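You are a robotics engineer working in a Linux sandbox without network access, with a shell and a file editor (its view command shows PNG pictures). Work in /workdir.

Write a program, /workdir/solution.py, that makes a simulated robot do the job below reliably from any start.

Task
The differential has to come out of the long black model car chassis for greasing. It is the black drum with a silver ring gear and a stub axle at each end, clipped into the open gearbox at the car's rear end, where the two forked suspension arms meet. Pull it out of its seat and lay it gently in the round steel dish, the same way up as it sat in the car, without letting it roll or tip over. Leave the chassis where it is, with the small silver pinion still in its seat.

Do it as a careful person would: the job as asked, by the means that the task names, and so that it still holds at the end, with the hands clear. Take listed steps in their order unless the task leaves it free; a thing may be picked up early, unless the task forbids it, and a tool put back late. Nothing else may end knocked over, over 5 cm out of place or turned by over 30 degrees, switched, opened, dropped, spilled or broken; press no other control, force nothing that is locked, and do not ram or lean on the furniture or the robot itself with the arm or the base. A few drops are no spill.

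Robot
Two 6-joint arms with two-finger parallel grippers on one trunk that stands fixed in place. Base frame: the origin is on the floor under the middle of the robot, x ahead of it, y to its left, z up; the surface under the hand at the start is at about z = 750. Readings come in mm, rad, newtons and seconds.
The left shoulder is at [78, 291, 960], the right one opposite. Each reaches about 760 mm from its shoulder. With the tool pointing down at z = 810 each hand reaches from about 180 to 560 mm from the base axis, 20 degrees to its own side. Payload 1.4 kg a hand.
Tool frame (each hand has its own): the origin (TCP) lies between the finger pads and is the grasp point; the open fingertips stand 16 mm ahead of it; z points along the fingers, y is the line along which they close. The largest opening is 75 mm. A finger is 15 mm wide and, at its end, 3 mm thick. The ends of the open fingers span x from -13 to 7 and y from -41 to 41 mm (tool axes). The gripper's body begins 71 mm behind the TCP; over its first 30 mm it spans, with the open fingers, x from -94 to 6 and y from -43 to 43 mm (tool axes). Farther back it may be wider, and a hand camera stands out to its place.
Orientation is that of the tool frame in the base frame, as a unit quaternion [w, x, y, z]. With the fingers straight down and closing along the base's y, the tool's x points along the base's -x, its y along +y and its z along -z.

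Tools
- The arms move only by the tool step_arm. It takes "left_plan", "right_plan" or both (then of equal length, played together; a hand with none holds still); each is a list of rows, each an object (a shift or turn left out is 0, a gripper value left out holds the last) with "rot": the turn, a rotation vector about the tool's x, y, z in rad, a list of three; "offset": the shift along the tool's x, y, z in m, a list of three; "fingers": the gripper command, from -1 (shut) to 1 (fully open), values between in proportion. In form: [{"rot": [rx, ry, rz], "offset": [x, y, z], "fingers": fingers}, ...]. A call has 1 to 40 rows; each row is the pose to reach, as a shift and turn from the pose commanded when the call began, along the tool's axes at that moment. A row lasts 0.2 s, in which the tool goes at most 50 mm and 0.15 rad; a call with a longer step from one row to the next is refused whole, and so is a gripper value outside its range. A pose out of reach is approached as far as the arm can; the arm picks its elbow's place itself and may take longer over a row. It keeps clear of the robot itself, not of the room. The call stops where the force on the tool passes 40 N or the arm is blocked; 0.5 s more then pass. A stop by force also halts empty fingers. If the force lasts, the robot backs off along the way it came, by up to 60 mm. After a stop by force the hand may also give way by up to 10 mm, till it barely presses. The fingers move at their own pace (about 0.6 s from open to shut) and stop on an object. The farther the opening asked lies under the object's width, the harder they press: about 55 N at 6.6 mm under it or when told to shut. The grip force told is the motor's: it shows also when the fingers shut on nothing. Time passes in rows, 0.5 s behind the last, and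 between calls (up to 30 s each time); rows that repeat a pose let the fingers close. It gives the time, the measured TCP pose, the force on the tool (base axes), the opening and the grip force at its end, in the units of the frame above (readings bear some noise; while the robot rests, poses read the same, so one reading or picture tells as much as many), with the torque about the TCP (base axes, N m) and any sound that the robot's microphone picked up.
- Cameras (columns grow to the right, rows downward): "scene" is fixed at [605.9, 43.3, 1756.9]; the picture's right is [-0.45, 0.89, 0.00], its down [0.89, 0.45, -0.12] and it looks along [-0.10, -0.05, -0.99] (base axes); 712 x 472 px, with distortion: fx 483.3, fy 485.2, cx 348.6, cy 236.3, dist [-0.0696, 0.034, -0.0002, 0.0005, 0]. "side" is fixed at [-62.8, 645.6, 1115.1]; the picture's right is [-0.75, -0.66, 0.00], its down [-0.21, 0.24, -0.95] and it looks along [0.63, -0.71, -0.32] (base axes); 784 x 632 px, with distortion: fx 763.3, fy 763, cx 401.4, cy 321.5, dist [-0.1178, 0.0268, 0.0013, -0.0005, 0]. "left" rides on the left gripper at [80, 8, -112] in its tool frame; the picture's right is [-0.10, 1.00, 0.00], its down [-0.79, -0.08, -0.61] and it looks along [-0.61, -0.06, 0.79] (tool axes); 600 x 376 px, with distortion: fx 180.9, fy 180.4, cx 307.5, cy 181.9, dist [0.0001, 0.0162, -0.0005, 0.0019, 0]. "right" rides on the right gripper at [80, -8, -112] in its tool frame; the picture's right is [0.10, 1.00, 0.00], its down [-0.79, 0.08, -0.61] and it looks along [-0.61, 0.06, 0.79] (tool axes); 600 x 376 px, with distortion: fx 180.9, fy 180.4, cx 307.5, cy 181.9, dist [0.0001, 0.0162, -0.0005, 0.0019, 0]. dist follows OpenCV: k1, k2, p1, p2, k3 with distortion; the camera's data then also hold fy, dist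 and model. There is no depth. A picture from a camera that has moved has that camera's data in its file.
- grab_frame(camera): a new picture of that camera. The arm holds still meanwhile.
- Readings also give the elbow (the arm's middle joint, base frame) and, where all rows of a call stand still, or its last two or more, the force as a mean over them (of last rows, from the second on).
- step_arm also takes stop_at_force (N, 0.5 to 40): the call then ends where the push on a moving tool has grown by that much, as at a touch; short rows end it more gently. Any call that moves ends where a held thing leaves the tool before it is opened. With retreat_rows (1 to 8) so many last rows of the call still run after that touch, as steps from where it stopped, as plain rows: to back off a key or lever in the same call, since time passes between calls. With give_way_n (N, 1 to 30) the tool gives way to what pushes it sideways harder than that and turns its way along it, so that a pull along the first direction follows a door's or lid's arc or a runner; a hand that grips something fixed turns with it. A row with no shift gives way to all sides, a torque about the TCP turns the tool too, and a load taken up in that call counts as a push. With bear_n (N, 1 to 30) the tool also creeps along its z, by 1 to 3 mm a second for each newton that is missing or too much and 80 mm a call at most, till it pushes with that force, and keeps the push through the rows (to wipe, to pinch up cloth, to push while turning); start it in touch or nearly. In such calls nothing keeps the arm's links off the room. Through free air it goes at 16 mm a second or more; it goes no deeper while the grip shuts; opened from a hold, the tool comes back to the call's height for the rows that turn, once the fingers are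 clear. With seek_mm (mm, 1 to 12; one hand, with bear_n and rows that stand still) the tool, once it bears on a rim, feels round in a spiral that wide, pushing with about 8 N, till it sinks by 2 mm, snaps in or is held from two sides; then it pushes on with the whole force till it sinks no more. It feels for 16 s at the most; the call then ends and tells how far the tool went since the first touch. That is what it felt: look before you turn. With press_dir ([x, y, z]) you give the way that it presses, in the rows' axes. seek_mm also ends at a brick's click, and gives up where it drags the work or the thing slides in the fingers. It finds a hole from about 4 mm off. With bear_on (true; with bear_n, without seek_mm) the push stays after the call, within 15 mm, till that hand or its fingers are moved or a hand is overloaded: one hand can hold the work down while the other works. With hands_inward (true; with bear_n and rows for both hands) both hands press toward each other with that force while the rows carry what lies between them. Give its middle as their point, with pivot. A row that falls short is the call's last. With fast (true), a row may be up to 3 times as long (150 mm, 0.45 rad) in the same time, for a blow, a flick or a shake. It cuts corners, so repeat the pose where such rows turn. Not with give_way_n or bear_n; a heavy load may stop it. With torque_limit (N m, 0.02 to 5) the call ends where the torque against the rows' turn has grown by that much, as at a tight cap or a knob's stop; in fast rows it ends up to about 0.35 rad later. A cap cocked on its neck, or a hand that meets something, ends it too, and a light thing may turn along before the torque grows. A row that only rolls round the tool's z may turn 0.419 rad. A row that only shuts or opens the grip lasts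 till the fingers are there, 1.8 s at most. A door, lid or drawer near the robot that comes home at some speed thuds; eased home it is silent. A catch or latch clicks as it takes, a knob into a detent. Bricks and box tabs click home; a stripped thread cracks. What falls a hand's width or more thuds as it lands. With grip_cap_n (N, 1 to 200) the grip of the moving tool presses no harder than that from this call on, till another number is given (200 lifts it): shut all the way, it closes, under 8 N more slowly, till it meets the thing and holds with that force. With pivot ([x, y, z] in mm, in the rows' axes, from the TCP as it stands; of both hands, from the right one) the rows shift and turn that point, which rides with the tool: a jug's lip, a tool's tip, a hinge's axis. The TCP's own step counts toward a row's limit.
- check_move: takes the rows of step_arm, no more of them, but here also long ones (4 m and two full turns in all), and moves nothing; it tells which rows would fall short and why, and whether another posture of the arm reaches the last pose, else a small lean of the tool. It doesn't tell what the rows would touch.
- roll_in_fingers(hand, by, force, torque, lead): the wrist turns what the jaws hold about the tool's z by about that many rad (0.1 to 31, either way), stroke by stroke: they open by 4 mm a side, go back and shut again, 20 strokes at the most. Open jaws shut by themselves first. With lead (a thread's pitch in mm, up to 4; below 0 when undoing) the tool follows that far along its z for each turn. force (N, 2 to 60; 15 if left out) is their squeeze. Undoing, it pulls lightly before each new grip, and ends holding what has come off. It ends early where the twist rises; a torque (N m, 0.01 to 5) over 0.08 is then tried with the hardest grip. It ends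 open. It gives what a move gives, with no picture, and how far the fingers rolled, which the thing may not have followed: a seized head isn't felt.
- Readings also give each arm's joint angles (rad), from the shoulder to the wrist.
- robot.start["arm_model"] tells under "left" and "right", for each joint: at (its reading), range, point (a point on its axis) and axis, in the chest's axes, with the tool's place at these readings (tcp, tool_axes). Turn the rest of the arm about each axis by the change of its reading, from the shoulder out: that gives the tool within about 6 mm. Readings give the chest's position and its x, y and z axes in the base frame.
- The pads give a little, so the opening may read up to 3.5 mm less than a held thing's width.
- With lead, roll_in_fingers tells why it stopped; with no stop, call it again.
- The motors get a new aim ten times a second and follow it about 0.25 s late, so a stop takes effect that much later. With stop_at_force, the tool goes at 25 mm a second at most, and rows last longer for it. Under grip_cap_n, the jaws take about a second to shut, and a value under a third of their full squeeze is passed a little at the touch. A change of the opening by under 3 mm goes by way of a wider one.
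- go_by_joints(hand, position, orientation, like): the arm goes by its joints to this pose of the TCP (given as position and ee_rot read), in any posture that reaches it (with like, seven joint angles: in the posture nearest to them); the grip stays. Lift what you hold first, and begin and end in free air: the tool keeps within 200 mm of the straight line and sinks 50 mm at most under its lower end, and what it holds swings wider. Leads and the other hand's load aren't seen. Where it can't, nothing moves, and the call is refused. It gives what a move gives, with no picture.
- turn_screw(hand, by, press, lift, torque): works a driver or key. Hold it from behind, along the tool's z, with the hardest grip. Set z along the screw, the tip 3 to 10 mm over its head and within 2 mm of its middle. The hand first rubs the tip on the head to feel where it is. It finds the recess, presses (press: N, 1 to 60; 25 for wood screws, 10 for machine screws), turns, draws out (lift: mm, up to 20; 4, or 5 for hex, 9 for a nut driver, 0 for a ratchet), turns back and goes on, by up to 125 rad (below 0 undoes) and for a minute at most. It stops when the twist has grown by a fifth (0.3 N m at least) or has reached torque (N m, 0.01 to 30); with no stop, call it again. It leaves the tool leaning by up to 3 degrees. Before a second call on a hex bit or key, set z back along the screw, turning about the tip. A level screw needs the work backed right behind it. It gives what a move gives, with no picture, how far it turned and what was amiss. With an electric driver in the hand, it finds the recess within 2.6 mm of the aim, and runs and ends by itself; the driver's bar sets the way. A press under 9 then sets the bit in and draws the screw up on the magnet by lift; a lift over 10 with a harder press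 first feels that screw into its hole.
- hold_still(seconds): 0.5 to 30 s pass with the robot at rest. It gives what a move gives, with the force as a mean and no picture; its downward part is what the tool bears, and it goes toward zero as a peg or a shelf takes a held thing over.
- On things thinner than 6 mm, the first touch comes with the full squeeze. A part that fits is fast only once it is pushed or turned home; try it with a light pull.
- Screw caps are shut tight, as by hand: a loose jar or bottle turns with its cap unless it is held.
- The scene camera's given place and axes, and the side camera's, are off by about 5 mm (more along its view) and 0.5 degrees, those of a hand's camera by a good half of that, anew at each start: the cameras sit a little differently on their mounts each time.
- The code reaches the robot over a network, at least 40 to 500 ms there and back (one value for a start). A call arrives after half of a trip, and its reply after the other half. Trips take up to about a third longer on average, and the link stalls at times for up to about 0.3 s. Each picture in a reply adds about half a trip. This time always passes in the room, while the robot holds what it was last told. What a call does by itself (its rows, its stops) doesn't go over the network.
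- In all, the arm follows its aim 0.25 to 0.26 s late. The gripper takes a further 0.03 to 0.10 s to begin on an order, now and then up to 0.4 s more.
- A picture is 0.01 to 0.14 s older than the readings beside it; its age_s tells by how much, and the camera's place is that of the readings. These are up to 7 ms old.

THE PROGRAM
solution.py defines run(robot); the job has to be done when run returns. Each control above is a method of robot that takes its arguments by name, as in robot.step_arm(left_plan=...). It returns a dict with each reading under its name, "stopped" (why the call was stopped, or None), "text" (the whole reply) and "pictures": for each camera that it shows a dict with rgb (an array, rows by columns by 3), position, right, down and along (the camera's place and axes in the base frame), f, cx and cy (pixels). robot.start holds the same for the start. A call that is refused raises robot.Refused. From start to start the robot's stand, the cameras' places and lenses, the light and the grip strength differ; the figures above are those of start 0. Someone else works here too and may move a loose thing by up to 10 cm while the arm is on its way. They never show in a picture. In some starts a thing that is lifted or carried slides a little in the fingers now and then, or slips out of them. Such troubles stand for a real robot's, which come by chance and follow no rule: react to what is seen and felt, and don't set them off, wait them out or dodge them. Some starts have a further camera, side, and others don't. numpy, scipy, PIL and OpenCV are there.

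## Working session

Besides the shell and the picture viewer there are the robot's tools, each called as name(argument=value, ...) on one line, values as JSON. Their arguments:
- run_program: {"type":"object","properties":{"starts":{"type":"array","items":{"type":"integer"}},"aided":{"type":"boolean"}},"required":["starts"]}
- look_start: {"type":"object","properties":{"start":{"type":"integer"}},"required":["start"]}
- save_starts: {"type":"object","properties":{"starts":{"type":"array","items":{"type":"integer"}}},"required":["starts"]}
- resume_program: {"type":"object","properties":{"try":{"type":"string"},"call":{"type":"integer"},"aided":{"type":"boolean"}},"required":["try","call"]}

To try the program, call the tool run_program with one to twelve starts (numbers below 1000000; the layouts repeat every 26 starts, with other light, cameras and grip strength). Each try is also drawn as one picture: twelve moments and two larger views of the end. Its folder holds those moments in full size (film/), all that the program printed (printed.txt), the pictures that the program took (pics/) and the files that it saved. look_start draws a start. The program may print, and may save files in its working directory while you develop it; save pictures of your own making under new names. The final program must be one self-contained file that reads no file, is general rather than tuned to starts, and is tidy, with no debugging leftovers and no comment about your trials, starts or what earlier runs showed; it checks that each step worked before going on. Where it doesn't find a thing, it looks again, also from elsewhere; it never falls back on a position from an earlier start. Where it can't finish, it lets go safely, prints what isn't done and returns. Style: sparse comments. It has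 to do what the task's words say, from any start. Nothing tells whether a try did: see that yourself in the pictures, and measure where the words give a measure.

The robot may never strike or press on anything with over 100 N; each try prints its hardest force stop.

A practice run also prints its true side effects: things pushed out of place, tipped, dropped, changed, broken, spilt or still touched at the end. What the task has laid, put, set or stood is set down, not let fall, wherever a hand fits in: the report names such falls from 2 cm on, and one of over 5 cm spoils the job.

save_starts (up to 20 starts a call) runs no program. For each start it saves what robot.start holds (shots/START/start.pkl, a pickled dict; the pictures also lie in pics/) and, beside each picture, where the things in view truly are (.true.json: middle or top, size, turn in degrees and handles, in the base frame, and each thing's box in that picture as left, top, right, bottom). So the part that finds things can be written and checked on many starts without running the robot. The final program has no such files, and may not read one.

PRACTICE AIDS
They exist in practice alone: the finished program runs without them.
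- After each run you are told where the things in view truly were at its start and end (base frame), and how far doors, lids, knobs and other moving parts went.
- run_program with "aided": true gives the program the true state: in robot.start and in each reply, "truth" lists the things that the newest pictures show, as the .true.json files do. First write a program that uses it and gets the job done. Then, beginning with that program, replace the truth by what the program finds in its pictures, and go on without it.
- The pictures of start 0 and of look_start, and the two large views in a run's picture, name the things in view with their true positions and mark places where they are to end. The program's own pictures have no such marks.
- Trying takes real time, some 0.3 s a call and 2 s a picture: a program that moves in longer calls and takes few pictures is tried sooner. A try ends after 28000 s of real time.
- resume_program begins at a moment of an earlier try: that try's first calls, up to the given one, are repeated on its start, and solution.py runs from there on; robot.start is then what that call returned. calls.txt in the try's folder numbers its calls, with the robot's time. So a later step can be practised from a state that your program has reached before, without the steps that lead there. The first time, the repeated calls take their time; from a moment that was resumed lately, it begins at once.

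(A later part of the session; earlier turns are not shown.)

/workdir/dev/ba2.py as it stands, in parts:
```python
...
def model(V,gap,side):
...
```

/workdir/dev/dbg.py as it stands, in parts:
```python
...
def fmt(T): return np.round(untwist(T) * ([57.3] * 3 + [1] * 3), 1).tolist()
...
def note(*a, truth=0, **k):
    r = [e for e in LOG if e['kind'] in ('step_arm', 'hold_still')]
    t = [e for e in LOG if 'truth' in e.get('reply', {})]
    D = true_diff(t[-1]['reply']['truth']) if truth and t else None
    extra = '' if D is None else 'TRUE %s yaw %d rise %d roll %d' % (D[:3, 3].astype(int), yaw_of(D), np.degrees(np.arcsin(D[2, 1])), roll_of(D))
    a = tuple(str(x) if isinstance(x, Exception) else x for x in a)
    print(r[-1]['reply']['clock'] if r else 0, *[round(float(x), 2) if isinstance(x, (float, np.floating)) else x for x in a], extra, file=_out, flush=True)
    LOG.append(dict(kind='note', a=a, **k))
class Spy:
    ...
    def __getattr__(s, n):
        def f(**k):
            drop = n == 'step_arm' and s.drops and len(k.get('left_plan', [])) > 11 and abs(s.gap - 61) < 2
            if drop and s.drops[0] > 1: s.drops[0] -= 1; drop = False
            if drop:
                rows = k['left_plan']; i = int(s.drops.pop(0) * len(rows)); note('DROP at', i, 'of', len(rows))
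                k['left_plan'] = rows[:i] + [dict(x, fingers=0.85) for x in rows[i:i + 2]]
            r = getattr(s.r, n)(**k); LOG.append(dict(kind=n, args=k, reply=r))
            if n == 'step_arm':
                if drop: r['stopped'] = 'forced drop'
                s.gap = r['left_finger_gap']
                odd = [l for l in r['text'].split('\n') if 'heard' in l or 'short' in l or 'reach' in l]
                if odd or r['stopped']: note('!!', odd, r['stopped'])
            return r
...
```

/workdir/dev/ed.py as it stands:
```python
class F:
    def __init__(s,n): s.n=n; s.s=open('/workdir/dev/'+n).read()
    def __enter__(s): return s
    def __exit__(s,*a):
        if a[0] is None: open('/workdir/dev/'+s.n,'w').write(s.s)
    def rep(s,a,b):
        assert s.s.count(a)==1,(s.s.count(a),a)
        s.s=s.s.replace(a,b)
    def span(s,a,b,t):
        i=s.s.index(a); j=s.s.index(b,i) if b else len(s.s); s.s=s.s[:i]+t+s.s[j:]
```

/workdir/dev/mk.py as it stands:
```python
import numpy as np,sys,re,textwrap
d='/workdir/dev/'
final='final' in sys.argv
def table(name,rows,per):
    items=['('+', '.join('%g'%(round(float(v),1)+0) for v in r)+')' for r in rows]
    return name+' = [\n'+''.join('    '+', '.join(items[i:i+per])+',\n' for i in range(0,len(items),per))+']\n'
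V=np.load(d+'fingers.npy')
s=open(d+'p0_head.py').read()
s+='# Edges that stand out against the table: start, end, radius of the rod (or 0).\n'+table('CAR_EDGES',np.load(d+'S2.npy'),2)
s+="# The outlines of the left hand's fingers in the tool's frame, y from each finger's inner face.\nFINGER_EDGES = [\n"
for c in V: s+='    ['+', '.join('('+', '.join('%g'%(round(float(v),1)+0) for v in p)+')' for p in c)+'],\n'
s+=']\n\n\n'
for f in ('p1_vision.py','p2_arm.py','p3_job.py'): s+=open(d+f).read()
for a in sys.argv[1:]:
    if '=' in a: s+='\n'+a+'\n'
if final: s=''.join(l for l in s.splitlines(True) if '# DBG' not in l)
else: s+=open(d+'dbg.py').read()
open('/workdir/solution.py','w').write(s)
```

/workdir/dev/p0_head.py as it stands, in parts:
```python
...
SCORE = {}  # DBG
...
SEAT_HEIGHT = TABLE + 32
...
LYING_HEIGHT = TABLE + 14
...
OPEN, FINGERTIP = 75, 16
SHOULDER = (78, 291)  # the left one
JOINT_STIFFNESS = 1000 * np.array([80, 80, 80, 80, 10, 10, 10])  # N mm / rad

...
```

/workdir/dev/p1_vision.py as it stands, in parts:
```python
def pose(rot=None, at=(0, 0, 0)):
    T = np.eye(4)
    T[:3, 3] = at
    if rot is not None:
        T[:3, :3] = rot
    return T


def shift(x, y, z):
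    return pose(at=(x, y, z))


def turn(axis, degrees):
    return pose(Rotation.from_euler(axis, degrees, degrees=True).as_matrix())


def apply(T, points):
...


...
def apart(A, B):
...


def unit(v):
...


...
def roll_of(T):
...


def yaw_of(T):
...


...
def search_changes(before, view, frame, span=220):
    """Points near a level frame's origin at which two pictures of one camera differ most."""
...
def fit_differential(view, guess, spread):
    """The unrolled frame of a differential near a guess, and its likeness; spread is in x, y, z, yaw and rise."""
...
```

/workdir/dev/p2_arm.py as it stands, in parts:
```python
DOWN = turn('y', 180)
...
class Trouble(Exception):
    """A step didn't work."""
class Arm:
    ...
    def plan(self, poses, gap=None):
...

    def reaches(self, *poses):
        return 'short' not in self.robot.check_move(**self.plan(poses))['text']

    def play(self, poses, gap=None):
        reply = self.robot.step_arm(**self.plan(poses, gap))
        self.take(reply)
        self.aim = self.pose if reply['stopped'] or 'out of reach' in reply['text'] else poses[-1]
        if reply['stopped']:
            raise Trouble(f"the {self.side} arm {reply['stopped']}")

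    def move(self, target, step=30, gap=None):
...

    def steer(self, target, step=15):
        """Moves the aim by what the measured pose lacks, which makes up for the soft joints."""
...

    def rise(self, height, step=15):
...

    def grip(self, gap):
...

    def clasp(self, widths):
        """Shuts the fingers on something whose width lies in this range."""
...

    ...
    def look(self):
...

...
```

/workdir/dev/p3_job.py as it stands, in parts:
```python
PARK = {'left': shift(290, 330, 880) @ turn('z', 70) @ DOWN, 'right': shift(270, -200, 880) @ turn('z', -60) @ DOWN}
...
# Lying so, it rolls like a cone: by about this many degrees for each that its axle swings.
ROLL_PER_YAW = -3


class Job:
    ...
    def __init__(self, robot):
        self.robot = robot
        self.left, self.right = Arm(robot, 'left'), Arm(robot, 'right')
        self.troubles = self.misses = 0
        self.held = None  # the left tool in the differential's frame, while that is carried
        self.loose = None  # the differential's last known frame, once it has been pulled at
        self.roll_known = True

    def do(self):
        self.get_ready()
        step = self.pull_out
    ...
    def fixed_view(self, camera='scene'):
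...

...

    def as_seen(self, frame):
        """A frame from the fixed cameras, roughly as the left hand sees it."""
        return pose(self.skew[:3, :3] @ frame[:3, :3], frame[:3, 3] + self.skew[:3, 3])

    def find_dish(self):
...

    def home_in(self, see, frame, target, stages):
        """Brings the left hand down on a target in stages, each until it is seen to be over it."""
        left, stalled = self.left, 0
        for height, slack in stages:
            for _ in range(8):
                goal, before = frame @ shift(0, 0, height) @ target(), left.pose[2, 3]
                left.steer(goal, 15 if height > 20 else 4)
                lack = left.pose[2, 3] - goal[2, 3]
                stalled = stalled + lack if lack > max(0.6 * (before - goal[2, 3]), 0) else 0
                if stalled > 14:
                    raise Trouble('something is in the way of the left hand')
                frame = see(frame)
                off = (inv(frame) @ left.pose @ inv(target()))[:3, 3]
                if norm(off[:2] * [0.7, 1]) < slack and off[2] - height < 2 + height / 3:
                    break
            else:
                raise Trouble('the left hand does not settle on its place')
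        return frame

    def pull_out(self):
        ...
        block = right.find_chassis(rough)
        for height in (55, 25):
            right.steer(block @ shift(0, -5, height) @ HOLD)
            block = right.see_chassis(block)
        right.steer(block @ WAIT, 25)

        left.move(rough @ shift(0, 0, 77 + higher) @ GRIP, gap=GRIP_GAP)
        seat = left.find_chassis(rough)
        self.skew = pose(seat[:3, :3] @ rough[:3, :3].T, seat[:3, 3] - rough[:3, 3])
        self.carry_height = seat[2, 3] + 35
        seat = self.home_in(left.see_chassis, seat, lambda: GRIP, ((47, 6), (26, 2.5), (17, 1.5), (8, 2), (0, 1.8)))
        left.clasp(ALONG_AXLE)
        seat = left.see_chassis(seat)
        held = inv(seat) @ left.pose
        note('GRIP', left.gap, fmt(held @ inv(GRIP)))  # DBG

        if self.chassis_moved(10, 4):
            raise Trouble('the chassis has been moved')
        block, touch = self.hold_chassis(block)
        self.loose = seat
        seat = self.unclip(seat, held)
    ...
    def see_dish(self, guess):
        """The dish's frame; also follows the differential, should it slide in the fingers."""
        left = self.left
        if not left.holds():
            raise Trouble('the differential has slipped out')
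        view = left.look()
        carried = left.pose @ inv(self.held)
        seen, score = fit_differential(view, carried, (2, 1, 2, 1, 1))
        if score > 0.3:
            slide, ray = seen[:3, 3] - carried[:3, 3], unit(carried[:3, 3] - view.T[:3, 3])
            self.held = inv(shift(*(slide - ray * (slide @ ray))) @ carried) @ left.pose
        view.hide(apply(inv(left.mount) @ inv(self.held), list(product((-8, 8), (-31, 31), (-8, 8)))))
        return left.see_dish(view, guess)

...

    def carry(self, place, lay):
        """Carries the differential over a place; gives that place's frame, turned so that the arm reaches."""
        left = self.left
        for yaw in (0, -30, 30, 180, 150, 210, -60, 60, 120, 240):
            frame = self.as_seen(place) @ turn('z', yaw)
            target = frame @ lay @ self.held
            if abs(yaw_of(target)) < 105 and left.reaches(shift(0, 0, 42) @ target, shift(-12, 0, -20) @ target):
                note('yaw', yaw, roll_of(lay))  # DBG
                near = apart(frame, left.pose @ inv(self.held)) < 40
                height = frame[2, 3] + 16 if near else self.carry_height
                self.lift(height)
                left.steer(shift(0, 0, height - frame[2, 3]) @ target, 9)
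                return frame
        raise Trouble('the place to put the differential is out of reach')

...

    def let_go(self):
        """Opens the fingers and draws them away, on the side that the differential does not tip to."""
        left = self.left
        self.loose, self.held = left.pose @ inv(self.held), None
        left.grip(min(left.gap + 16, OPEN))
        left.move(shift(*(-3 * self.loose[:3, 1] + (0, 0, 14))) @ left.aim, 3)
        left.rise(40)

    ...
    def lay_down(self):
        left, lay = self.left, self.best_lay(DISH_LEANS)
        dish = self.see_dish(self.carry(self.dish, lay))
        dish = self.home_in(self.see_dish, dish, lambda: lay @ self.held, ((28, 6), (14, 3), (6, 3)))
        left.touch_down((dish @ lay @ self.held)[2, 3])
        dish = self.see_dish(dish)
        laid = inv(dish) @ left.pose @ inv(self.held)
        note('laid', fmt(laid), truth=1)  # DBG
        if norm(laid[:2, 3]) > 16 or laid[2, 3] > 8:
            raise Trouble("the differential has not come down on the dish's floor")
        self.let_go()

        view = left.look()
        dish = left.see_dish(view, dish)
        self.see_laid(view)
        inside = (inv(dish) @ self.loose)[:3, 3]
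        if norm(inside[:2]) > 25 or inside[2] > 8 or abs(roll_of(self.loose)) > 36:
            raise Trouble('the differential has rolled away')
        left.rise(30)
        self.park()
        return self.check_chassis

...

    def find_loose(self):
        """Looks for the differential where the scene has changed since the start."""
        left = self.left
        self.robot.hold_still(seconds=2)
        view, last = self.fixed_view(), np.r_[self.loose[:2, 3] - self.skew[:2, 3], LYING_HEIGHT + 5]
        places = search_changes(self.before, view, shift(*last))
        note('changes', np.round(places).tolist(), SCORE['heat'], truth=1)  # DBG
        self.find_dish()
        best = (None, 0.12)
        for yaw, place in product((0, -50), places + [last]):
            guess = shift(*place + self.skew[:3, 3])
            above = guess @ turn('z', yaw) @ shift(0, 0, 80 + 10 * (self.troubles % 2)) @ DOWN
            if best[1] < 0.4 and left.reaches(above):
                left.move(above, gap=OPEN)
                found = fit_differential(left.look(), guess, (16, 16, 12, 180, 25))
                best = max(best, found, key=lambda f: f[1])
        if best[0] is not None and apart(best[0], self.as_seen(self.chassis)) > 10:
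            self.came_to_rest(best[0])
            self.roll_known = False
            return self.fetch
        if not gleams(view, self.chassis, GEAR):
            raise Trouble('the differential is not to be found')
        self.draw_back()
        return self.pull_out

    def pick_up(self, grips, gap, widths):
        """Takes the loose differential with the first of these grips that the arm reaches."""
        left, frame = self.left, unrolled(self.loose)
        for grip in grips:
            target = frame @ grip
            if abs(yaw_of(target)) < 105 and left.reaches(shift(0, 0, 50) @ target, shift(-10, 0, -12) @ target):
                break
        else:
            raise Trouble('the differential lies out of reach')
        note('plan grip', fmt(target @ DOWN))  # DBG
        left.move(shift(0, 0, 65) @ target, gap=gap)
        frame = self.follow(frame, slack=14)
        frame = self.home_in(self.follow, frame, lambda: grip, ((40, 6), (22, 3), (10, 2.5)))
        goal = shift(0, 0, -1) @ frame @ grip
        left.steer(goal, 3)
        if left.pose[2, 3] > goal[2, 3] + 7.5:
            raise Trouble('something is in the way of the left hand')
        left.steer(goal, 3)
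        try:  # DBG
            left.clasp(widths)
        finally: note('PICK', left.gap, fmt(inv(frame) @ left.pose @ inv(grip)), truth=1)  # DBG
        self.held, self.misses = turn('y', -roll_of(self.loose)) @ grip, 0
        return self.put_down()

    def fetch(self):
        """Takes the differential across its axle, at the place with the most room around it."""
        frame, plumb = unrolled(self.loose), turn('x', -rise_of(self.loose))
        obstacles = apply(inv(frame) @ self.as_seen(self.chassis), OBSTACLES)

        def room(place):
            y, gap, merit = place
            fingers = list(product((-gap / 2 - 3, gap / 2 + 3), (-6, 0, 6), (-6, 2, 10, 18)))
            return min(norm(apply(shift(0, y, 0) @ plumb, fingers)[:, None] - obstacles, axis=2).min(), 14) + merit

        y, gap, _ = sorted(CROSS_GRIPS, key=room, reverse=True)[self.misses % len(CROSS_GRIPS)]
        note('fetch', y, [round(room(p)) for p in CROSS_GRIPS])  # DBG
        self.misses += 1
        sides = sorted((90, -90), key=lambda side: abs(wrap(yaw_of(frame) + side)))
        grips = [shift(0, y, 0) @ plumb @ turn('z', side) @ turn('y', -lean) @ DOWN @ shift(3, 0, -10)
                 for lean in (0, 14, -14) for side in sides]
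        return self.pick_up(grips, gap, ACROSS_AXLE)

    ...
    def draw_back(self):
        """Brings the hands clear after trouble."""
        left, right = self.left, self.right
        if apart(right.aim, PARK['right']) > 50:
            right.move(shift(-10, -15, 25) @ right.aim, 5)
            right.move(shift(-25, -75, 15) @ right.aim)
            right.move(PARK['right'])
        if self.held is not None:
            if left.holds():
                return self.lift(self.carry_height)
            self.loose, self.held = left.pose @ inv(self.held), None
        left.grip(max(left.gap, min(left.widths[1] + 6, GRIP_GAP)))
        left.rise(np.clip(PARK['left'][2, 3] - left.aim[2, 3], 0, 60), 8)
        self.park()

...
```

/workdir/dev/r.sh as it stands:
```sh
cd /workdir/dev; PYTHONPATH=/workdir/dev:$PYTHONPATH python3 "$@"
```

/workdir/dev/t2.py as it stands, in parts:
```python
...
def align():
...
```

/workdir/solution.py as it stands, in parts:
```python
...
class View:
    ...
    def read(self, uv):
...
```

View /tmp/o.png

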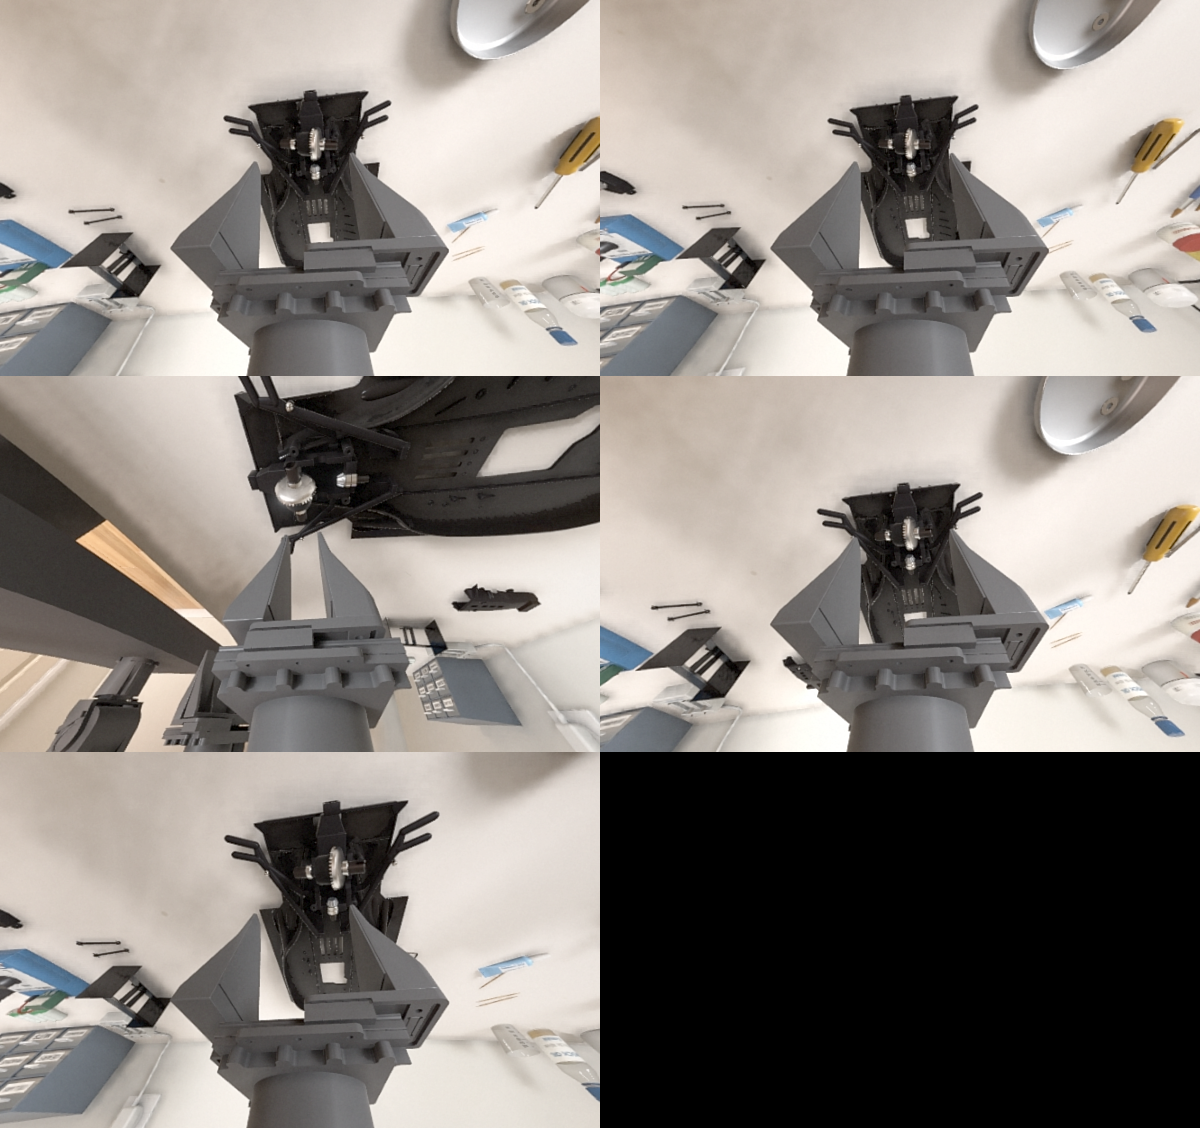

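```bash
cd /workdir/dev; cat > /tmp/f.py <<'E'
from ed import F
with F('p2_arm.py') as f:
    f.rep("""    def reaches(self, *poses):
        return 'short' not in self.robot.check_move(**self.plan(poses))['text']
""","""    def reaches(self, *poses, spare=25):
        \"\"\"Whether the arm takes these poses with length to spare, as its readings fail near full stretch.\"\"\"
        farther = [shift(*spare * unit(T[:2, 3] - self.model['point'][0][:2]), 0) @ T for T in poses]
        return 'short' not in self.robot.check_move(**self.plan(list(poses) + farther))['text']
""")
    f.rep("""{reply['stopped']}")""","""{reply['stopped'].split(';')[0]}")""")
with F('p0_head.py') as f:
    f.rep("SHOULDER = (78, 291)  # the left one\n","")
with F('p3_job.py') as f:
    f.rep("ROLL_PER_YAW = -3\n","ROLL_PER_YAW = -2.7\n")
    f.rep("""        self.roll_known = True

""","""        self.roll_known = True
        self.skew = np.eye(4)

""")
    f.rep("""            for _ in range(8):
                goal, before""","""            for tries in range(7):
                goal, before""")
    f.rep("< slack and off[2]","< slack * (1 + tries / 5) and off[2]")
    f.rep("""        self.skew = pose(seat[:3, :3] @ rough[:3, :3].T, seat[:3, 3] - rough[:3, 3])
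        self.carry_height = seat[2, 3] + 35
""","""        self.align(seat)
""")
    f.rep("""        self.carry_height = seat[2, 3] + 35
        right.move(PARK['right'])
        left.steer(seat @ shift(-105, 0, 35) @ held, 9)  # the shortest way off the car
""","""        self.align(seat)
        right.move(PARK['right'])
""")
    f.rep("""    def as_seen(self, frame):""","""    def align(self, seat):
        self.skew = pose(seat[:3, :3] @ self.chassis[:3, :3].T, seat[:3, 3] - self.chassis[:3, 3])

    def as_seen(self, frame):""")
    f.span("    def carry(self","    def let_go",'''    def carried(self):
        return self.left.pose @ inv(self.held)

    def carry(self, place, lay):
        """Carries the differential low over a place; gives that place's frame, turned so that the arm reaches."""
        left, height = self.left, self.as_seen(self.dish)[2, 3] + 31
        for yaw in (0, -30, 30, 180, 150, 210, -60, 60, 120, 240):
            frame = self.as_seen(place) @ turn('z', yaw)
            target = frame @ lay @ self.held
            if abs(yaw_of(target)) < 105 and left.reaches(shift(0, 0, 42) @ target, shift(0, 0, -20) @ target):
                break
        else:
            raise Trouble('the place to put the differential is out of reach')
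        note('yaw', yaw, roll_of(lay))  # DBG
        self.leave_car()
        if place is self.clearing and apart(frame, self.carried()) < 40:
            height = frame[2, 3] + 16
        self.lift(height)
        left.steer(shift(0, 0, height - frame[2, 3]) @ target, 9)
        return frame

    def leave_car(self):
        """Takes the differential the shortest way off the car, which is backward."""
        left, seat = self.left, self.as_seen(self.chassis)
        for back, height in ((80, 35), (105, 19)):
            x, y, _ = (inv(seat) @ self.carried())[:3, 3]
            if x > 5 - back and y < 110:
                self.lift(seat[2, 3] + height)
                left.steer(shift(*apply(seat, (-back, y, height)) - self.carried()[:3, 3]) @ left.pose, 9)

    def lift(self, height):
        for _ in range(2):
            lack = height - self.carried()[2, 3]
            if lack > 3:
                self.left.rise(lack, 6)

''')
    f.rep("""        carried = left.pose @ inv(self.held)
""","""        carried = self.carried()
""")
    f.rep("""        self.loose, self.held = left.pose @ inv(self.held), None
        left.grip(min""","""        self.loose, self.held = self.carried(), None
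        left.grip(min""")
    f.rep("laid = inv(dish) @ left.pose @ inv(self.held)","laid = inv(dish) @ self.carried()")
    f.span("        for yaw, place in product((0, -50)","        if best[0] is not None",'''        for yaw, place in product((0, -50), places + [last]):
            guess = shift(*place + self.skew[:3, 3])
            for lean in range(0, 46, 15) if best[1] < 0.4 else ():
                above = guess @ turn('z', yaw) @ shift(lean, 0, 80 + 10 * (self.troubles % 2)) @ turn('y', -lean) @ DOWN
                if left.reaches(above):
                    left.move(above, gap=OPEN)
                    best = max(best, fit_differential(left.look(), guess, (16, 16, 12, 180, 25)), key=lambda f: f[1])
                    break
''')
    f.rep("""        for grip in grips:
            target = frame @ grip
            if abs(yaw_of(target)) < 105 and left.reaches(shift(0, 0, 50) @ target, shift(-10, 0, -12) @ target):
""","""        for spare, grip in product((25, 10), grips):
            target = frame @ grip
            if abs(yaw_of(target)) < 105 and left.reaches(shift(0, 0, 60) @ target, shift(0, 0, -12) @ target, spare=spare):
""")
    f.rep("""        try:  # DBG
            left.clasp(widths)
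        finally: note('PICK', left.gap, fmt(inv(frame) @ left.pose @ inv(grip)), truth=1)  # DBG
""","""        note('PICK', fmt(inv(frame) @ left.pose @ inv(grip)), truth=1)  # DBG
        left.clasp(widths)
        note('clasped', left.gap, truth=1)  # DBG
""")
    f.rep("for lean in (0, 14, -14) for side in sides]","for lean in (0, 14, -14, 25, -25) for side in sides]")
    f.rep("""                return self.lift(self.carry_height)
            self.loose, self.held = left.pose @ inv(self.held), None
""","""                return self.lift(self.as_seen(self.dish)[2, 3] + 31)
            self.loose, self.held = self.carried(), None
""")
    f.rep("left.rise(np.clip(PARK['left'][2, 3] - left.aim[2, 3], 0, 60), 8)","left.rise(np.clip(SEAT_HEIGHT + 65 + self.skew[2, 3] - left.pose[2, 3], 0, 70), 8)")
E
bash r.sh /tmp/f.py; grep -n "carry_height\|dish\b.*31" p3_job.py; grep -h " dish [0-9]" ../runs/0{19,20,21,23}*/notes.txt | awk '{print}' | cut -c1-100 | awk '$7+0>35' | head -30
```

```text
239:        left, height = self.left, self.as_seen(self.dish)[2, 3] + 31
431:                return self.lift(self.as_seen(self.dish)[2, 3] + 31)
88.7 dish 0.52 0.49 [-12.3, 0.2, 65.7] [-1.6, 0.6, 0.0, 8.2, -0.9, -2.3] 
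91.2 dish 0.47 0.45 [-7.2, -3.1, 40.5] [-1.2, 0.7, 0.0, 1.1, 1.6, 0.3] 
112.8 dish 0.57 0.6 [-3.9, 0.1, 56.6] [0.3, 0.2, 0.0, -1.7, -3.7, -0.3] 
84.8 dish 0.7 0.62 [10.6, 0.4, 68.3] [0.9, -1.4, 0.0, -3.1, 5.1, -1.9] 
87.3 dish 0.53 0.44 [-2.8, 3.0, 38.8] [1.2, 0.9, -0.0, -2.1, -0.8, 1.1] 
108.8 dish 0.67 0.63 [-10.1, -1.5, 57.9] [0.5, 0.0, -0.0, 3.2, 1.4, 0.0] 
```

```bash
cd /workdir/dev; cat > /tmp/f.py <<'E'
from ed import F
with F('p3_job.py') as f:
    f.rep("left.reaches(shift(0, 0, 42) @ target, shift(0, 0, -20) @ target)","left.reaches(shift(0, 0, 42) @ target, shift(-12, 0, -20) @ target)")
    f.rep("shift(0, 0, -12) @ target, spare=spare)","shift(-10, 0, -12) @ target, spare=spare)")
    f.span("    def find_loose(self)","        if best[0] is not None",'''    def look_over(self, place, yaw):
        """The differential's frame and likeness, as the left hand sees them from above a place."""
        x, y, _ = apply(inv(self.chassis), place)
        guess = self.as_seen(shift(*place) @ shift(0, 0, 20 * (abs(x) < 70 and abs(y) < 35)))
        for lean in (0, 15, 30, 45):
            above = shift(*guess[:3, 3]) @ turn('z', yaw) @ shift(lean, 0, 75 + 10 * (self.troubles % 2))
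            if self.left.reaches(above @ turn('y', -lean) @ DOWN):
                self.left.move(above @ turn('y', -lean) @ DOWN, gap=OPEN)
                return fit_differential(self.left.look(), guess, (16, 16, 12, 180, 25))
        return None, 0

    def find_loose(self):
        """Looks for the differential where the scene has changed since the start."""
        self.robot.hold_still(seconds=2)
        view, last = self.fixed_view(), np.r_[self.loose[:2, 3] - self.skew[:2, 3], LYING_HEIGHT + 5]
        places = search_changes(self.before, view, shift(*last))
        note('changes', np.round(places).tolist(), SCORE['heat'], truth=1)  # DBG
        self.find_dish()
        best = (None, 0.12)
        for yaw, place in product((0, -50), places + [last]):
            if best[1] < 0.4:
                best = max(best, self.look_over(place, yaw), key=lambda f: f[1])
''')
E
bash r.sh /tmp/f.py; python3 mk.py "DROPS=[0.25,0.6,1.3,2.1,2.4,2.7]"; sed -n '/^class Spy/,/^_run/p' dbg.py | grep -n drop | head -3
```

```text
2:    def __init__(s, r): s.r = r; s.start = r.start; s.Refused = r.Refused; s.gap = 75; s.drops = [DROPS[int(r.start['left_position'][0] * 10 + r.start['right_position'][0] * 10) % len(DROPS)]] if DROPS else []; LOG.append(dict(kind='start', reply=r.start))
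5:            drop = n == 'step_arm' and s.drops and len(k.get('left_plan', [])) > 11 and abs(s.gap - 61) < 2
6:            if drop and s.drops[0] > 1: s.drops[0] -= 1; drop = False
```

```bash
cd /workdir/dev; cat > /tmp/f.py <<'E'
from ed import F
with F('dbg.py') as f:
    f.span("            drop = n == 'step_arm'","            r = getattr","""            drop = False
            if n == 'step_arm' and s.drops and 'left_plan' in k and abs(s.gap - 61) < 2:
                rows = k['left_plan']; w, x, y, z = s.q
                way = norm(Rotation.from_quat([x, y, z, w]).apply(rows[-1]['offset'])[:2]) * 1000
                if way > 18:
                    if s.drops[0] > way: s.drops[0] -= way
                    else:
                        drop = True; i = int(s.drops.pop(0) / way * (len(rows) - 1)); note('DROP at', i, 'of', len(rows))
                        k['left_plan'] = rows[:i] + [dict(x, fingers=0.85) for x in rows[i:i + 2]]
""")
    f.rep("s.gap = r['left_finger_gap']","s.gap = r['left_finger_gap']; s.q = r['left_ee_rot']")
E
bash r.sh /tmp/f.py; python3 mk.py "DROPS=[15,45,70,100,130,170,210,260]"; python3 -c "
import ast;ast.parse(open('/workdir/solution.py').read())"
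```

```text
(no output)
```

run_program(starts=[33,34,35,36,37,38], aided=true)

```text
start 33: the program ran to its end; ended at 499 s after 337 calls; force stops 0; side effects: none; picture: runs/027_start33/film.png
truly, at the start (base frame, mm): model car chassis middle [592.0, 20.0, 766.0], turned -90.0 degrees; steel parts dish middle [280.0, 200.0, 760.0], turned -90.0 degrees; right suspension arm middle [402.0, -29.0, 779.0], turned to -0.0 degrees (shut 0.0, open 22.0); left suspension arm middle [403.0, 67.0, 777.0], turned to -0.0 degrees (shut 0.0, open 22.0); differential middle [406.0, 22.0, 782.0], turned -90.0 degrees; crown gear middle [406.0, 25.0, 782.0], turned to -0.0 degrees (shut 0.0, open 360.0); steel washer middle [298.0, 222.0, 755.0], turned -90.0 degrees; steel washer middle [277.0, 226.0, 755.0], turned -50.0 degrees; pinion shaft middle [431.0, 21.0, 782.0], turned to -0.0 degrees (shut 0.0, open 360.0); pinion in its bearings middle [432.0, 21.0, 782.0], turned -90.0 degrees; 2 mm black hex key middle [550.0, 125.0, 751.0], turned -102.0 degrees; drive shaft middle [478.0, -340.0, 753.0], turned -94.0 degrees; drive shaft middle [500.0, -340.0, 753.0], turned -84.0 degrees; small screwdriver middle [486.0, 364.0, 758.0], turned 7.0 degrees; hub carrier middle [418.0, -414.0, 766.0], turned -70.0 degrees; white cap middle [560.0, 311.0, 758.0], turned 39.0 degrees
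truly, at the end (base frame, mm): model car chassis middle [591.0, 21.0, 766.0], turned -90.0 degrees; steel parts dish middle [280.0, 200.0, 760.0], turned -90.0 degrees; steel washer middle [278.0, 226.0, 755.0], turned -50.0 degrees; steel washer middle [299.0, 222.0, 755.0], turned -90.0 degrees; crown gear middle [285.0, 198.0, 769.0], turned to 5.8 degrees (shut 0.0, open 360.0); differential middle [282.0, 197.0, 768.0], turned -150.0 degrees; small screwdriver middle [486.0, 364.0, 758.0], turned 7.0 degrees; 3 mm silver hex key middle [462.0, 409.0, 751.0], turned -10.0 degrees; right suspension arm middle [401.0, -27.0, 779.0], turned to -0.0 degrees (shut 0.0, open 22.0); drive shaft middle [478.0, -340.0, 753.0], turned -94.0 degrees; hub carrier middle [418.0, -414.0, 766.0], turned -70.0 degrees; drive shaft middle [500.0, -340.0, 753.0], turned -84.0 degrees; pinion shaft middle [430.0, 22.0, 782.0], turned to 12.7 degrees (shut 0.0, open 360.0); pinion in its bearings middle [431.0, 22.0, 782.0], turned -90.0 degrees; white cap middle [560.0, 311.0, 758.0], turned 39.0 degrees; art brush middle [515.0, 480.0, 755.0], turned 2.0 degrees
truly, parts that move: right suspension arm turns from 0 (shut) to 22 (open) degrees: -0 at the start, -0 to -0 on the way, -0 at the end; left suspension arm turns from 0 (shut) to 22 (open) degrees: -0 at the start, -0 to -0 on the way, -0 at the end; crown gear turns from 0 (shut) to 360 (open) degrees: -0 at the start, -5.7 to 5.8 on the way, 5.8 at the end; pinion shaft turns from 0 (shut) to 360 (open) degrees: -0 at the start, -0 to 12.7 on the way, 12.7 at the end; parts scale tare button slides from 0 (shut) to 2 (open) mm: -0 at the start, -0 to -0 on the way, -0 at the end
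Trying again, as the left arm forced drop.
Trying again, as the left arm stopped in row 9 (left hand): the held thing left the tool.
Trying again, as the left arm stopped in row 1 (left hand): the held thing left the tool.
Trying again, as the left arm stopped in row 2 (left hand): the held thing left the tool.
The differential lies in the dish.

start 34: the program ran to its end; ended at 275 s after 151 calls; force stops 0; side effects: none; picture: runs/027_start34/film.png
truly, at the start (base frame, mm): model car chassis middle [642.0, 20.0, 766.0], turned -90.0 degrees; steel parts dish middle [330.0, 200.0, 760.0], turned -90.0 degrees; steel washer middle [327.0, 226.0, 755.0], turned -50.0 degrees; steel washer middle [348.0, 222.0, 755.0], turned -90.0 degrees; left suspension arm middle [453.0, 67.0, 777.0], turned to -0.0 degrees (shut 0.0, open 22.0); right suspension arm middle [452.0, -28.0, 779.0], turned to -0.0 degrees (shut 0.0, open 22.0); crown gear middle [456.0, 25.0, 782.0], turned to -0.0 degrees (shut 0.0, open 360.0); differential middle [456.0, 22.0, 782.0], turned -90.0 degrees; pinion shaft middle [481.0, 21.0, 782.0], turned to -0.0 degrees (shut 0.0, open 360.0); pinion in its bearings middle [482.0, 21.0, 782.0], turned -90.0 degrees; 2 mm black hex key middle [600.0, 125.0, 751.0], turned -102.0 degrees; small screwdriver middle [535.0, 364.0, 758.0], turned 7.0 degrees; drive shaft middle [528.0, -340.0, 753.0], turned -94.0 degrees; drive shaft middle [550.0, -340.0, 753.0], turned -84.0 degrees; hub carrier middle [468.0, -414.0, 766.0], turned -70.0 degrees; 3 mm silver hex key middle [512.0, 409.0, 751.0], turned -10.0 degrees
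truly, at the end (base frame, mm): model car chassis middle [642.0, 19.0, 766.0], turned -90.0 degrees; steel parts dish middle [330.0, 203.0, 760.0], turned -91.0 degrees; steel washer middle [327.0, 229.0, 755.0], turned -51.0 degrees; crown gear middle [331.0, 207.0, 769.0], turned to -3.0 degrees (shut 0.0, open 360.0); steel washer middle [348.0, 225.0, 755.0], turned -91.0 degrees; differential middle [331.0, 204.0, 768.0], turned -88.0 degrees; small screwdriver middle [535.0, 364.0, 758.0], turned 7.0 degrees; 3 mm silver hex key middle [512.0, 409.0, 751.0], turned -10.0 degrees; right suspension arm middle [452.0, -29.0, 779.0], turned to -0.0 degrees (shut 0.0, open 22.0); hub carrier middle [468.0, -414.0, 766.0], turned -70.0 degrees; drive shaft middle [528.0, -340.0, 753.0], turned -94.0 degrees; pinion shaft middle [481.0, 20.0, 782.0], turned to 0.4 degrees (shut 0.0, open 360.0); pinion in its bearings middle [482.0, 20.0, 782.0], turned -90.0 degrees; left suspension arm middle [453.0, 67.0, 777.0], turned to -0.0 degrees (shut 0.0, open 22.0); drive shaft middle [550.0, -340.0, 753.0], turned -84.0 degrees; white cap middle [610.0, 311.0, 758.0], turned 39.0 degrees
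truly, parts that move: left suspension arm turns from 0 (shut) to 22 (open) degrees: -0 at the start, -0 to -0 on the way, -0 at the end; right suspension arm turns from 0 (shut) to 22 (open) degrees: -0 at the start, -0 to -0 on the way, -0 at the end; crown gear turns from 0 (shut) to 360 (open) degrees: -0 at the start, -3 to 4.4 on the way, -3 at the end; pinion shaft turns from 0 (shut) to 360 (open) degrees: -0 at the start, -0 to 0.5 on the way, 0.4 at the end; parts scale tare button slides from 0 (shut) to 2 (open) mm: -0 at the start, -0 to -0 on the way, -0 at the end
Trying again, as the left arm forced drop.
The differential lies in the dish.

start 35: the program ran to its end; ended at 330 s after 252 calls; force stops 0; side effects: differential tipped; picture: runs/027_start35/film.png
truly, at the start (base frame, mm): model car chassis middle [642.0, 70.0, 766.0], turned -90.0 degrees; steel parts dish middle [330.0, 250.0, 760.0], turned -90.0 degrees; right suspension arm middle [452.0, 21.0, 779.0], turned to -0.0 degrees (shut 0.0, open 22.0); steel washer middle [327.0, 276.0, 755.0], turned -50.0 degrees; steel washer middle [348.0, 272.0, 755.0], turned -90.0 degrees; differential middle [456.0, 72.0, 782.0], turned -90.0 degrees; crown gear middle [456.0, 75.0, 782.0], turned to -0.0 degrees (shut 0.0, open 360.0); left suspension arm middle [453.0, 117.0, 777.0], turned to -0.0 degrees (shut 0.0, open 22.0); pinion shaft middle [481.0, 71.0, 782.0], turned to -0.0 degrees (shut 0.0, open 360.0); pinion in its bearings middle [482.0, 71.0, 782.0], turned -90.0 degrees; small screwdriver middle [536.0, 414.0, 758.0], turned 7.0 degrees; 2 mm black hex key middle [600.0, 175.0, 751.0], turned -102.0 degrees; 3 mm silver hex key middle [512.0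, 459.0, 751.0], turned -10.0 degrees; white cap middle [610.0, 361.0, 758.0], turned 39.0 degrees; drive shaft middle [528.0, -290.0, 753.0], turned -94.0 degrees; thread lock tube middle [629.0, 338.0, 756.0], turned 39.0 degrees
truly, at the end (base frame, mm): model car chassis middle [642.0, 70.0, 766.0], turned -90.0 degrees; steel parts dish middle [330.0, 250.0, 760.0], turned -90.0 degrees; crown gear middle [332.0, 254.0, 769.0], turned to -79.3 degrees (shut 0.0, open 360.0); steel washer middle [327.0, 276.0, 755.0], turned -50.0 degrees; differential middle [332.0, 251.0, 768.0], turned -88.0 degrees; small screwdriver middle [536.0, 414.0, 758.0], turned 7.0 degrees; 3 mm silver hex key middle [512.0, 459.0, 751.0], turned -10.0 degrees; left suspension arm middle [452.0, 117.0, 777.0], turned to -0.0 degrees (shut 0.0, open 22.0); hub carrier middle [468.0, -364.0, 766.0], turned -70.0 degrees; right suspension arm middle [451.0, 21.0, 779.0], turned to -0.0 degrees (shut 0.0, open 22.0); drive shaft middle [528.0, -290.0, 753.0], turned -94.0 degrees; hub carrier middle [467.0, -412.0, 766.0], turned -120.0 degrees; drive shaft middle [550.0, -290.0, 753.0], turned -84.0 degrees; pinion shaft middle [481.0, 71.0, 782.0], turned to 0.2 degrees (shut 0.0, open 360.0); pinion in its bearings middle [482.0, 71.0, 782.0], turned -90.0 degrees; white cap middle [610.0, 361.0, 758.0], turned 39.0 degrees
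truly, parts that move: right suspension arm turns from 0 (shut) to 22 (open) degrees: -0 at the start, -0 to -0 on the way, -0 at the end; crown gear turns from 0 (shut) to 360 (open) degrees: -0 at the start, -79.3 to 2.5 on the way, -79.3 at the end; left suspension arm turns from 0 (shut) to 22 (open) degrees: -0 at the start, -0 to -0 on the way, -0 at the end; pinion shaft turns from 0 (shut) to 360 (open) degrees: -0 at the start, -0 to 0.2 on the way, 0.2 at the end; shock absorber rod slides from 0 (shut) to 11 (open) mm: -0 at the start, -0 to -0 on the way, -0 at the end; tester switch slides from 0 (shut) to 10 (open) mm: 0 at the start, 0 to 0 on the way, 0 at the end; parts scale tare button slides from 0 (shut) to 2 (open) mm: -0 at the start, -0 to -0 on the way, -0 at the end
Trying again, as the right arm stopped in row 1 (left hand): the held thing left the tool.
Trying again, as the left arm forced drop.
Trying again, as the left arm stopped in row 8 (left hand): the held thing left the tool.
The differential lies in the dish.

start 36: the program ran to its end; ended at 304 s after 224 calls; force stops 0; side effects: differential tipped; picture: runs/027_start36/film.png
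truly, at the start (base frame, mm): model car chassis middle [592.0, 20.0, 766.0], turned -90.0 degrees; steel parts dish middle [280.0, 200.0, 760.0], turned -90.0 degrees; steel washer middle [298.0, 222.0, 755.0], turned -90.0 degrees; steel washer middle [277.0, 226.0, 755.0], turned -50.0 degrees; right suspension arm middle [402.0, -29.0, 779.0], turned to -0.0 degrees (shut 0.0, open 22.0); left suspension arm middle [403.0, 67.0, 777.0], turned to -0.0 degrees (shut 0.0, open 22.0); differential middle [406.0, 22.0, 782.0], turned -90.0 degrees; crown gear middle [406.0, 25.0, 782.0], turned to -0.0 degrees (shut 0.0, open 360.0); pinion shaft middle [431.0, 21.0, 782.0], turned to -0.0 degrees (shut 0.0, open 360.0); pinion in its bearings middle [432.0, 21.0, 782.0], turned -90.0 degrees; small screwdriver middle [486.0, 364.0, 758.0], turned 7.0 degrees; 2 mm black hex key middle [550.0, 125.0, 751.0], turned -102.0 degrees; 3 mm silver hex key middle [462.0, 409.0, 751.0], turned -10.0 degrees; white cap middle [560.0, 311.0, 758.0], turned 39.0 degrees; thread lock tube middle [579.0, 288.0, 756.0], turned 39.0 degrees; drive shaft middle [478.0, -340.0, 753.0], turned -94.0 degrees
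truly, at the end (base frame, mm): model car chassis middle [590.0, 17.0, 766.0], turned -89.0 degrees; steel parts dish middle [281.0, 200.0, 760.0], turned -90.0 degrees; steel washer middle [278.0, 226.0, 755.0], turned -50.0 degrees; steel washer middle [299.0, 222.0, 755.0], turned -90.0 degrees; crown gear middle [286.0, 198.0, 769.0], turned to 433.9 degrees (shut 0.0, open 360.0); differential middle [284.0, 197.0, 768.0], turned -150.0 degrees; small screwdriver middle [486.0, 364.0, 758.0], turned 7.0 degrees; 3 mm silver hex key middle [462.0, 409.0, 751.0], turned -10.0 degrees; right suspension arm middle [401.0, -33.0, 779.0], turned to -0.0 degrees (shut 0.0, open 22.0); wheel nut middle [415.0, -415.0, 780.0], turned -70.0 degrees; drive shaft middle [478.0, -340.0, 753.0], turned -94.0 degrees; pinion shaft middle [430.0, 16.0, 782.0], turned to 0.1 degrees (shut 0.0, open 360.0); pinion in its bearings middle [431.0, 16.0, 782.0], turned -89.0 degrees; hub carrier middle [418.0, -414.0, 766.0], turned -70.0 degrees; white cap middle [560.0, 311.0, 758.0], turned 39.0 degrees; drive shaft middle [500.0, -340.0, 753.0], turned -84.0 degrees
truly, parts that move: right suspension arm turns from 0 (shut) to 22 (open) degrees: -0 at the start, -0 to -0 on the way, -0 at the end; left suspension arm turns from 0 (shut) to 22 (open) degrees: -0 at the start, -0 to -0 on the way, -0 at the end; crown gear turns from 0 (shut) to 360 (open) degrees: -0 at the start, -3.9 to 433.9 on the way, 433.9 at the end; pinion shaft turns from 0 (shut) to 360 (open) degrees: -0 at the start, -0.1 to 0.1 on the way, 0.1 at the end
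Trying again, as the left arm forced drop.
Trying again, as the fingers have missed their hold.
The differential lies in the dish.

start 37: the program ran to its end; ended at 388 s after 281 calls; force stops 0; side effects: none; picture: runs/027_start37/film.png
truly, at the start (base frame, mm): model car chassis middle [642.0, 20.0, 766.0], turned -90.0 degrees; steel parts dish middle [330.0, 200.0, 760.0], turned -90.0 degrees; steel washer middle [327.0, 226.0, 755.0], turned -50.0 degrees; steel washer middle [348.0, 222.0, 755.0], turned -90.0 degrees; left suspension arm middle [453.0, 67.0, 777.0], turned to -0.0 degrees (shut 0.0, open 22.0); crown gear middle [456.0, 25.0, 782.0], turned to -0.0 degrees (shut 0.0, open 360.0); differential middle [456.0, 22.0, 782.0], turned -90.0 degrees; pinion shaft middle [481.0, 21.0, 782.0], turned to -0.0 degrees (shut 0.0, open 360.0); pinion in its bearings middle [482.0, 21.0, 782.0], turned -90.0 degrees; right suspension arm middle [452.0, -29.0, 779.0], turned to -0.0 degrees (shut 0.0, open 22.0); 2 mm black hex key middle [600.0, 125.0, 751.0], turned -102.0 degrees; small screwdriver middle [536.0, 364.0, 758.0], turned 7.0 degrees; 3 mm silver hex key middle [512.0, 409.0, 751.0], turned -10.0 degrees; white cap middle [610.0, 311.0, 758.0], turned 39.0 degrees; thread lock tube middle [629.0, 288.0, 756.0], turned 39.0 degrees; drive cup middle [704.0, 182.0, 756.0], turned 47.0 degrees
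truly, at the end (base frame, mm): model car chassis middle [640.0, 19.0, 766.0], turned -90.0 degrees; steel parts dish middle [330.0, 202.0, 760.0], turned -91.0 degrees; steel washer middle [327.0, 227.0, 755.0], turned -51.0 degrees; crown gear middle [335.0, 206.0, 769.0], turned to -14.9 degrees (shut 0.0, open 360.0); differential middle [335.0, 204.0, 768.0], turned -88.0 degrees; steel washer middle [348.0, 223.0, 755.0], turned -91.0 degrees; small screwdriver middle [536.0, 364.0, 758.0], turned 7.0 degrees; right suspension arm middle [450.0, -30.0, 779.0], turned to -0.0 degrees (shut 0.0, open 22.0); 3 mm silver hex key middle [512.0, 409.0, 751.0], turned -10.0 degrees; pinion shaft middle [480.0, 20.0, 782.0], turned to 0.3 degrees (shut 0.0, open 360.0); pinion in its bearings middle [481.0, 20.0, 782.0], turned -90.0 degrees; hub carrier middle [468.0, -414.0, 766.0], turned -70.0 degrees; drive shaft middle [528.0, -340.0, 753.0], turned -94.0 degrees; left suspension arm middle [451.0, 66.0, 777.0], turned to -0.0 degrees (shut 0.0, open 22.0); drive shaft middle [550.0, -340.0, 753.0], turned -84.0 degrees; white cap middle [610.0, 311.0, 758.0], turned 39.0 degrees
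truly, parts that move: left suspension arm turns from 0 (shut) to 22 (open) degrees: -0 at the start, -0 to -0 on the way, -0 at the end; crown gear turns from 0 (shut) to 360 (open) degrees: -0 at the start, -14.9 to 19.7 on the way, -14.9 at the end; pinion shaft turns from 0 (shut) to 360 (open) degrees: -0 at the start, -0 to 0.3 on the way, 0.3 at the end; right suspension arm turns from 0 (shut) to 22 (open) degrees: -0 at the start, -0 to -0 on the way, -0 at the end; parts scale tare button slides from 0 (shut) to 2 (open) mm: -0 at the start, -0 to -0 on the way, -0 at the end
Trying again, as the left arm stopped in row 5 (left hand): the held thing left the tool.
Trying again, as the left arm forced drop.
Trying again, as the left arm stopped in row 9 (left hand): the held thing left the tool.
Trying again, as the left arm stopped in row 14 (left hand): the held thing left the tool.
The differential lies in the dish.

start 38: the program ran to its end; ended at 409 s after 297 calls; force stops 2, the hardest at 40 N; side effects: none; picture: runs/027_start38/film.png
truly, at the start (base frame, mm): model car chassis middle [592.0, 20.0, 766.0], turned -90.0 degrees; steel parts dish middle [280.0, 200.0, 760.0], turned -90.0 degrees; left suspension arm middle [403.0, 67.0, 777.0], turned to -0.0 degrees (shut 0.0, open 22.0); steel washer middle [298.0, 222.0, 755.0], turned -90.0 degrees; crown gear middle [406.0, 25.0, 782.0], turned to -0.0 degrees (shut 0.0, open 360.0); differential middle [406.0, 22.0, 782.0], turned -90.0 degrees; steel washer middle [277.0, 226.0, 755.0], turned -50.0 degrees; right suspension arm middle [402.0, -29.0, 779.0], turned to -0.0 degrees (shut 0.0, open 22.0); pinion shaft middle [431.0, 21.0, 782.0], turned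 to -0.0 degrees (shut 0.0, open 360.0); pinion in its bearings middle [432.0, 21.0, 782.0], turned -90.0 degrees; 2 mm black hex key middle [550.0, 125.0, 751.0], turned -102.0 degrees; small screwdriver middle [486.0, 364.0, 758.0], turned 7.0 degrees; white cap middle [560.0, 311.0, 758.0], turned 39.0 degrees; 3 mm silver hex key middle [462.0, 409.0, 751.0], turned -10.0 degrees; thread lock tube middle [579.0, 288.0, 756.0], turned 39.0 degrees; drive shaft middle [478.0, -340.0, 753.0], turned -94.0 degrees
truly, at the end (base frame, mm): model car chassis middle [592.0, 20.0, 766.0], turned -90.0 degrees; steel parts dish middle [280.0, 200.0, 760.0], turned -90.0 degrees; steel washer middle [277.0, 226.0, 755.0], turned -50.0 degrees; steel washer middle [298.0, 222.0, 755.0], turned -90.0 degrees; crown gear middle [285.0, 199.0, 769.0], turned to -4.0 degrees (shut 0.0, open 360.0); differential middle [283.0, 198.0, 768.0], turned -148.0 degrees; small screwdriver middle [486.0, 364.0, 758.0], turned 7.0 degrees; 3 mm silver hex key middle [462.0, 409.0, 751.0], turned -10.0 degrees; right suspension arm middle [401.0, -28.0, 779.0], turned to -0.0 degrees (shut 0.0, open 22.0); drive shaft middle [478.0, -340.0, 753.0], turned -94.0 degrees; hub carrier middle [418.0, -414.0, 766.0], turned -70.0 degrees; pinion shaft middle [431.0, 21.0, 782.0], turned to -0.3 degrees (shut 0.0, open 360.0); pinion in its bearings middle [432.0, 21.0, 782.0], turned -90.0 degrees; drive shaft middle [500.0, -340.0, 753.0], turned -84.0 degrees; white cap middle [560.0, 311.0, 758.0], turned 39.0 degrees; art brush middle [515.0, 480.0, 755.0], turned 2.0 degrees
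truly, parts that move: left suspension arm turns from 0 (shut) to 22 (open) degrees: -0 at the start, -0 to -0 on the way, -0 at the end; crown gear turns from 0 (shut) to 360 (open) degrees: -0 at the start, -4 to 5.7 on the way, -4 at the end; right suspension arm turns from 0 (shut) to 22 (open) degrees: -0 at the start, -0 to -0 on the way, -0 at the end; pinion shaft turns from 0 (shut) to 360 (open) degrees: -0 at the start, -0.3 to -0 on the way, -0.3 at the end; parts scale tare button slides from 0 (shut) to 2 (open) mm: -0 at the start, -0 to -0 on the way, -0 at the end
Trying again, as the left arm forced drop.
Trying again, as the left arm stopped in row 1 (left hand): the force on the tool passed its limit at 40 N (the readings are from after the stop).
Trying again, as the left arm stopped in row 1 (left hand): the force on the tool passed its limit at 40 N (the readings are from after the stop).
The differential lies in the dish.
```

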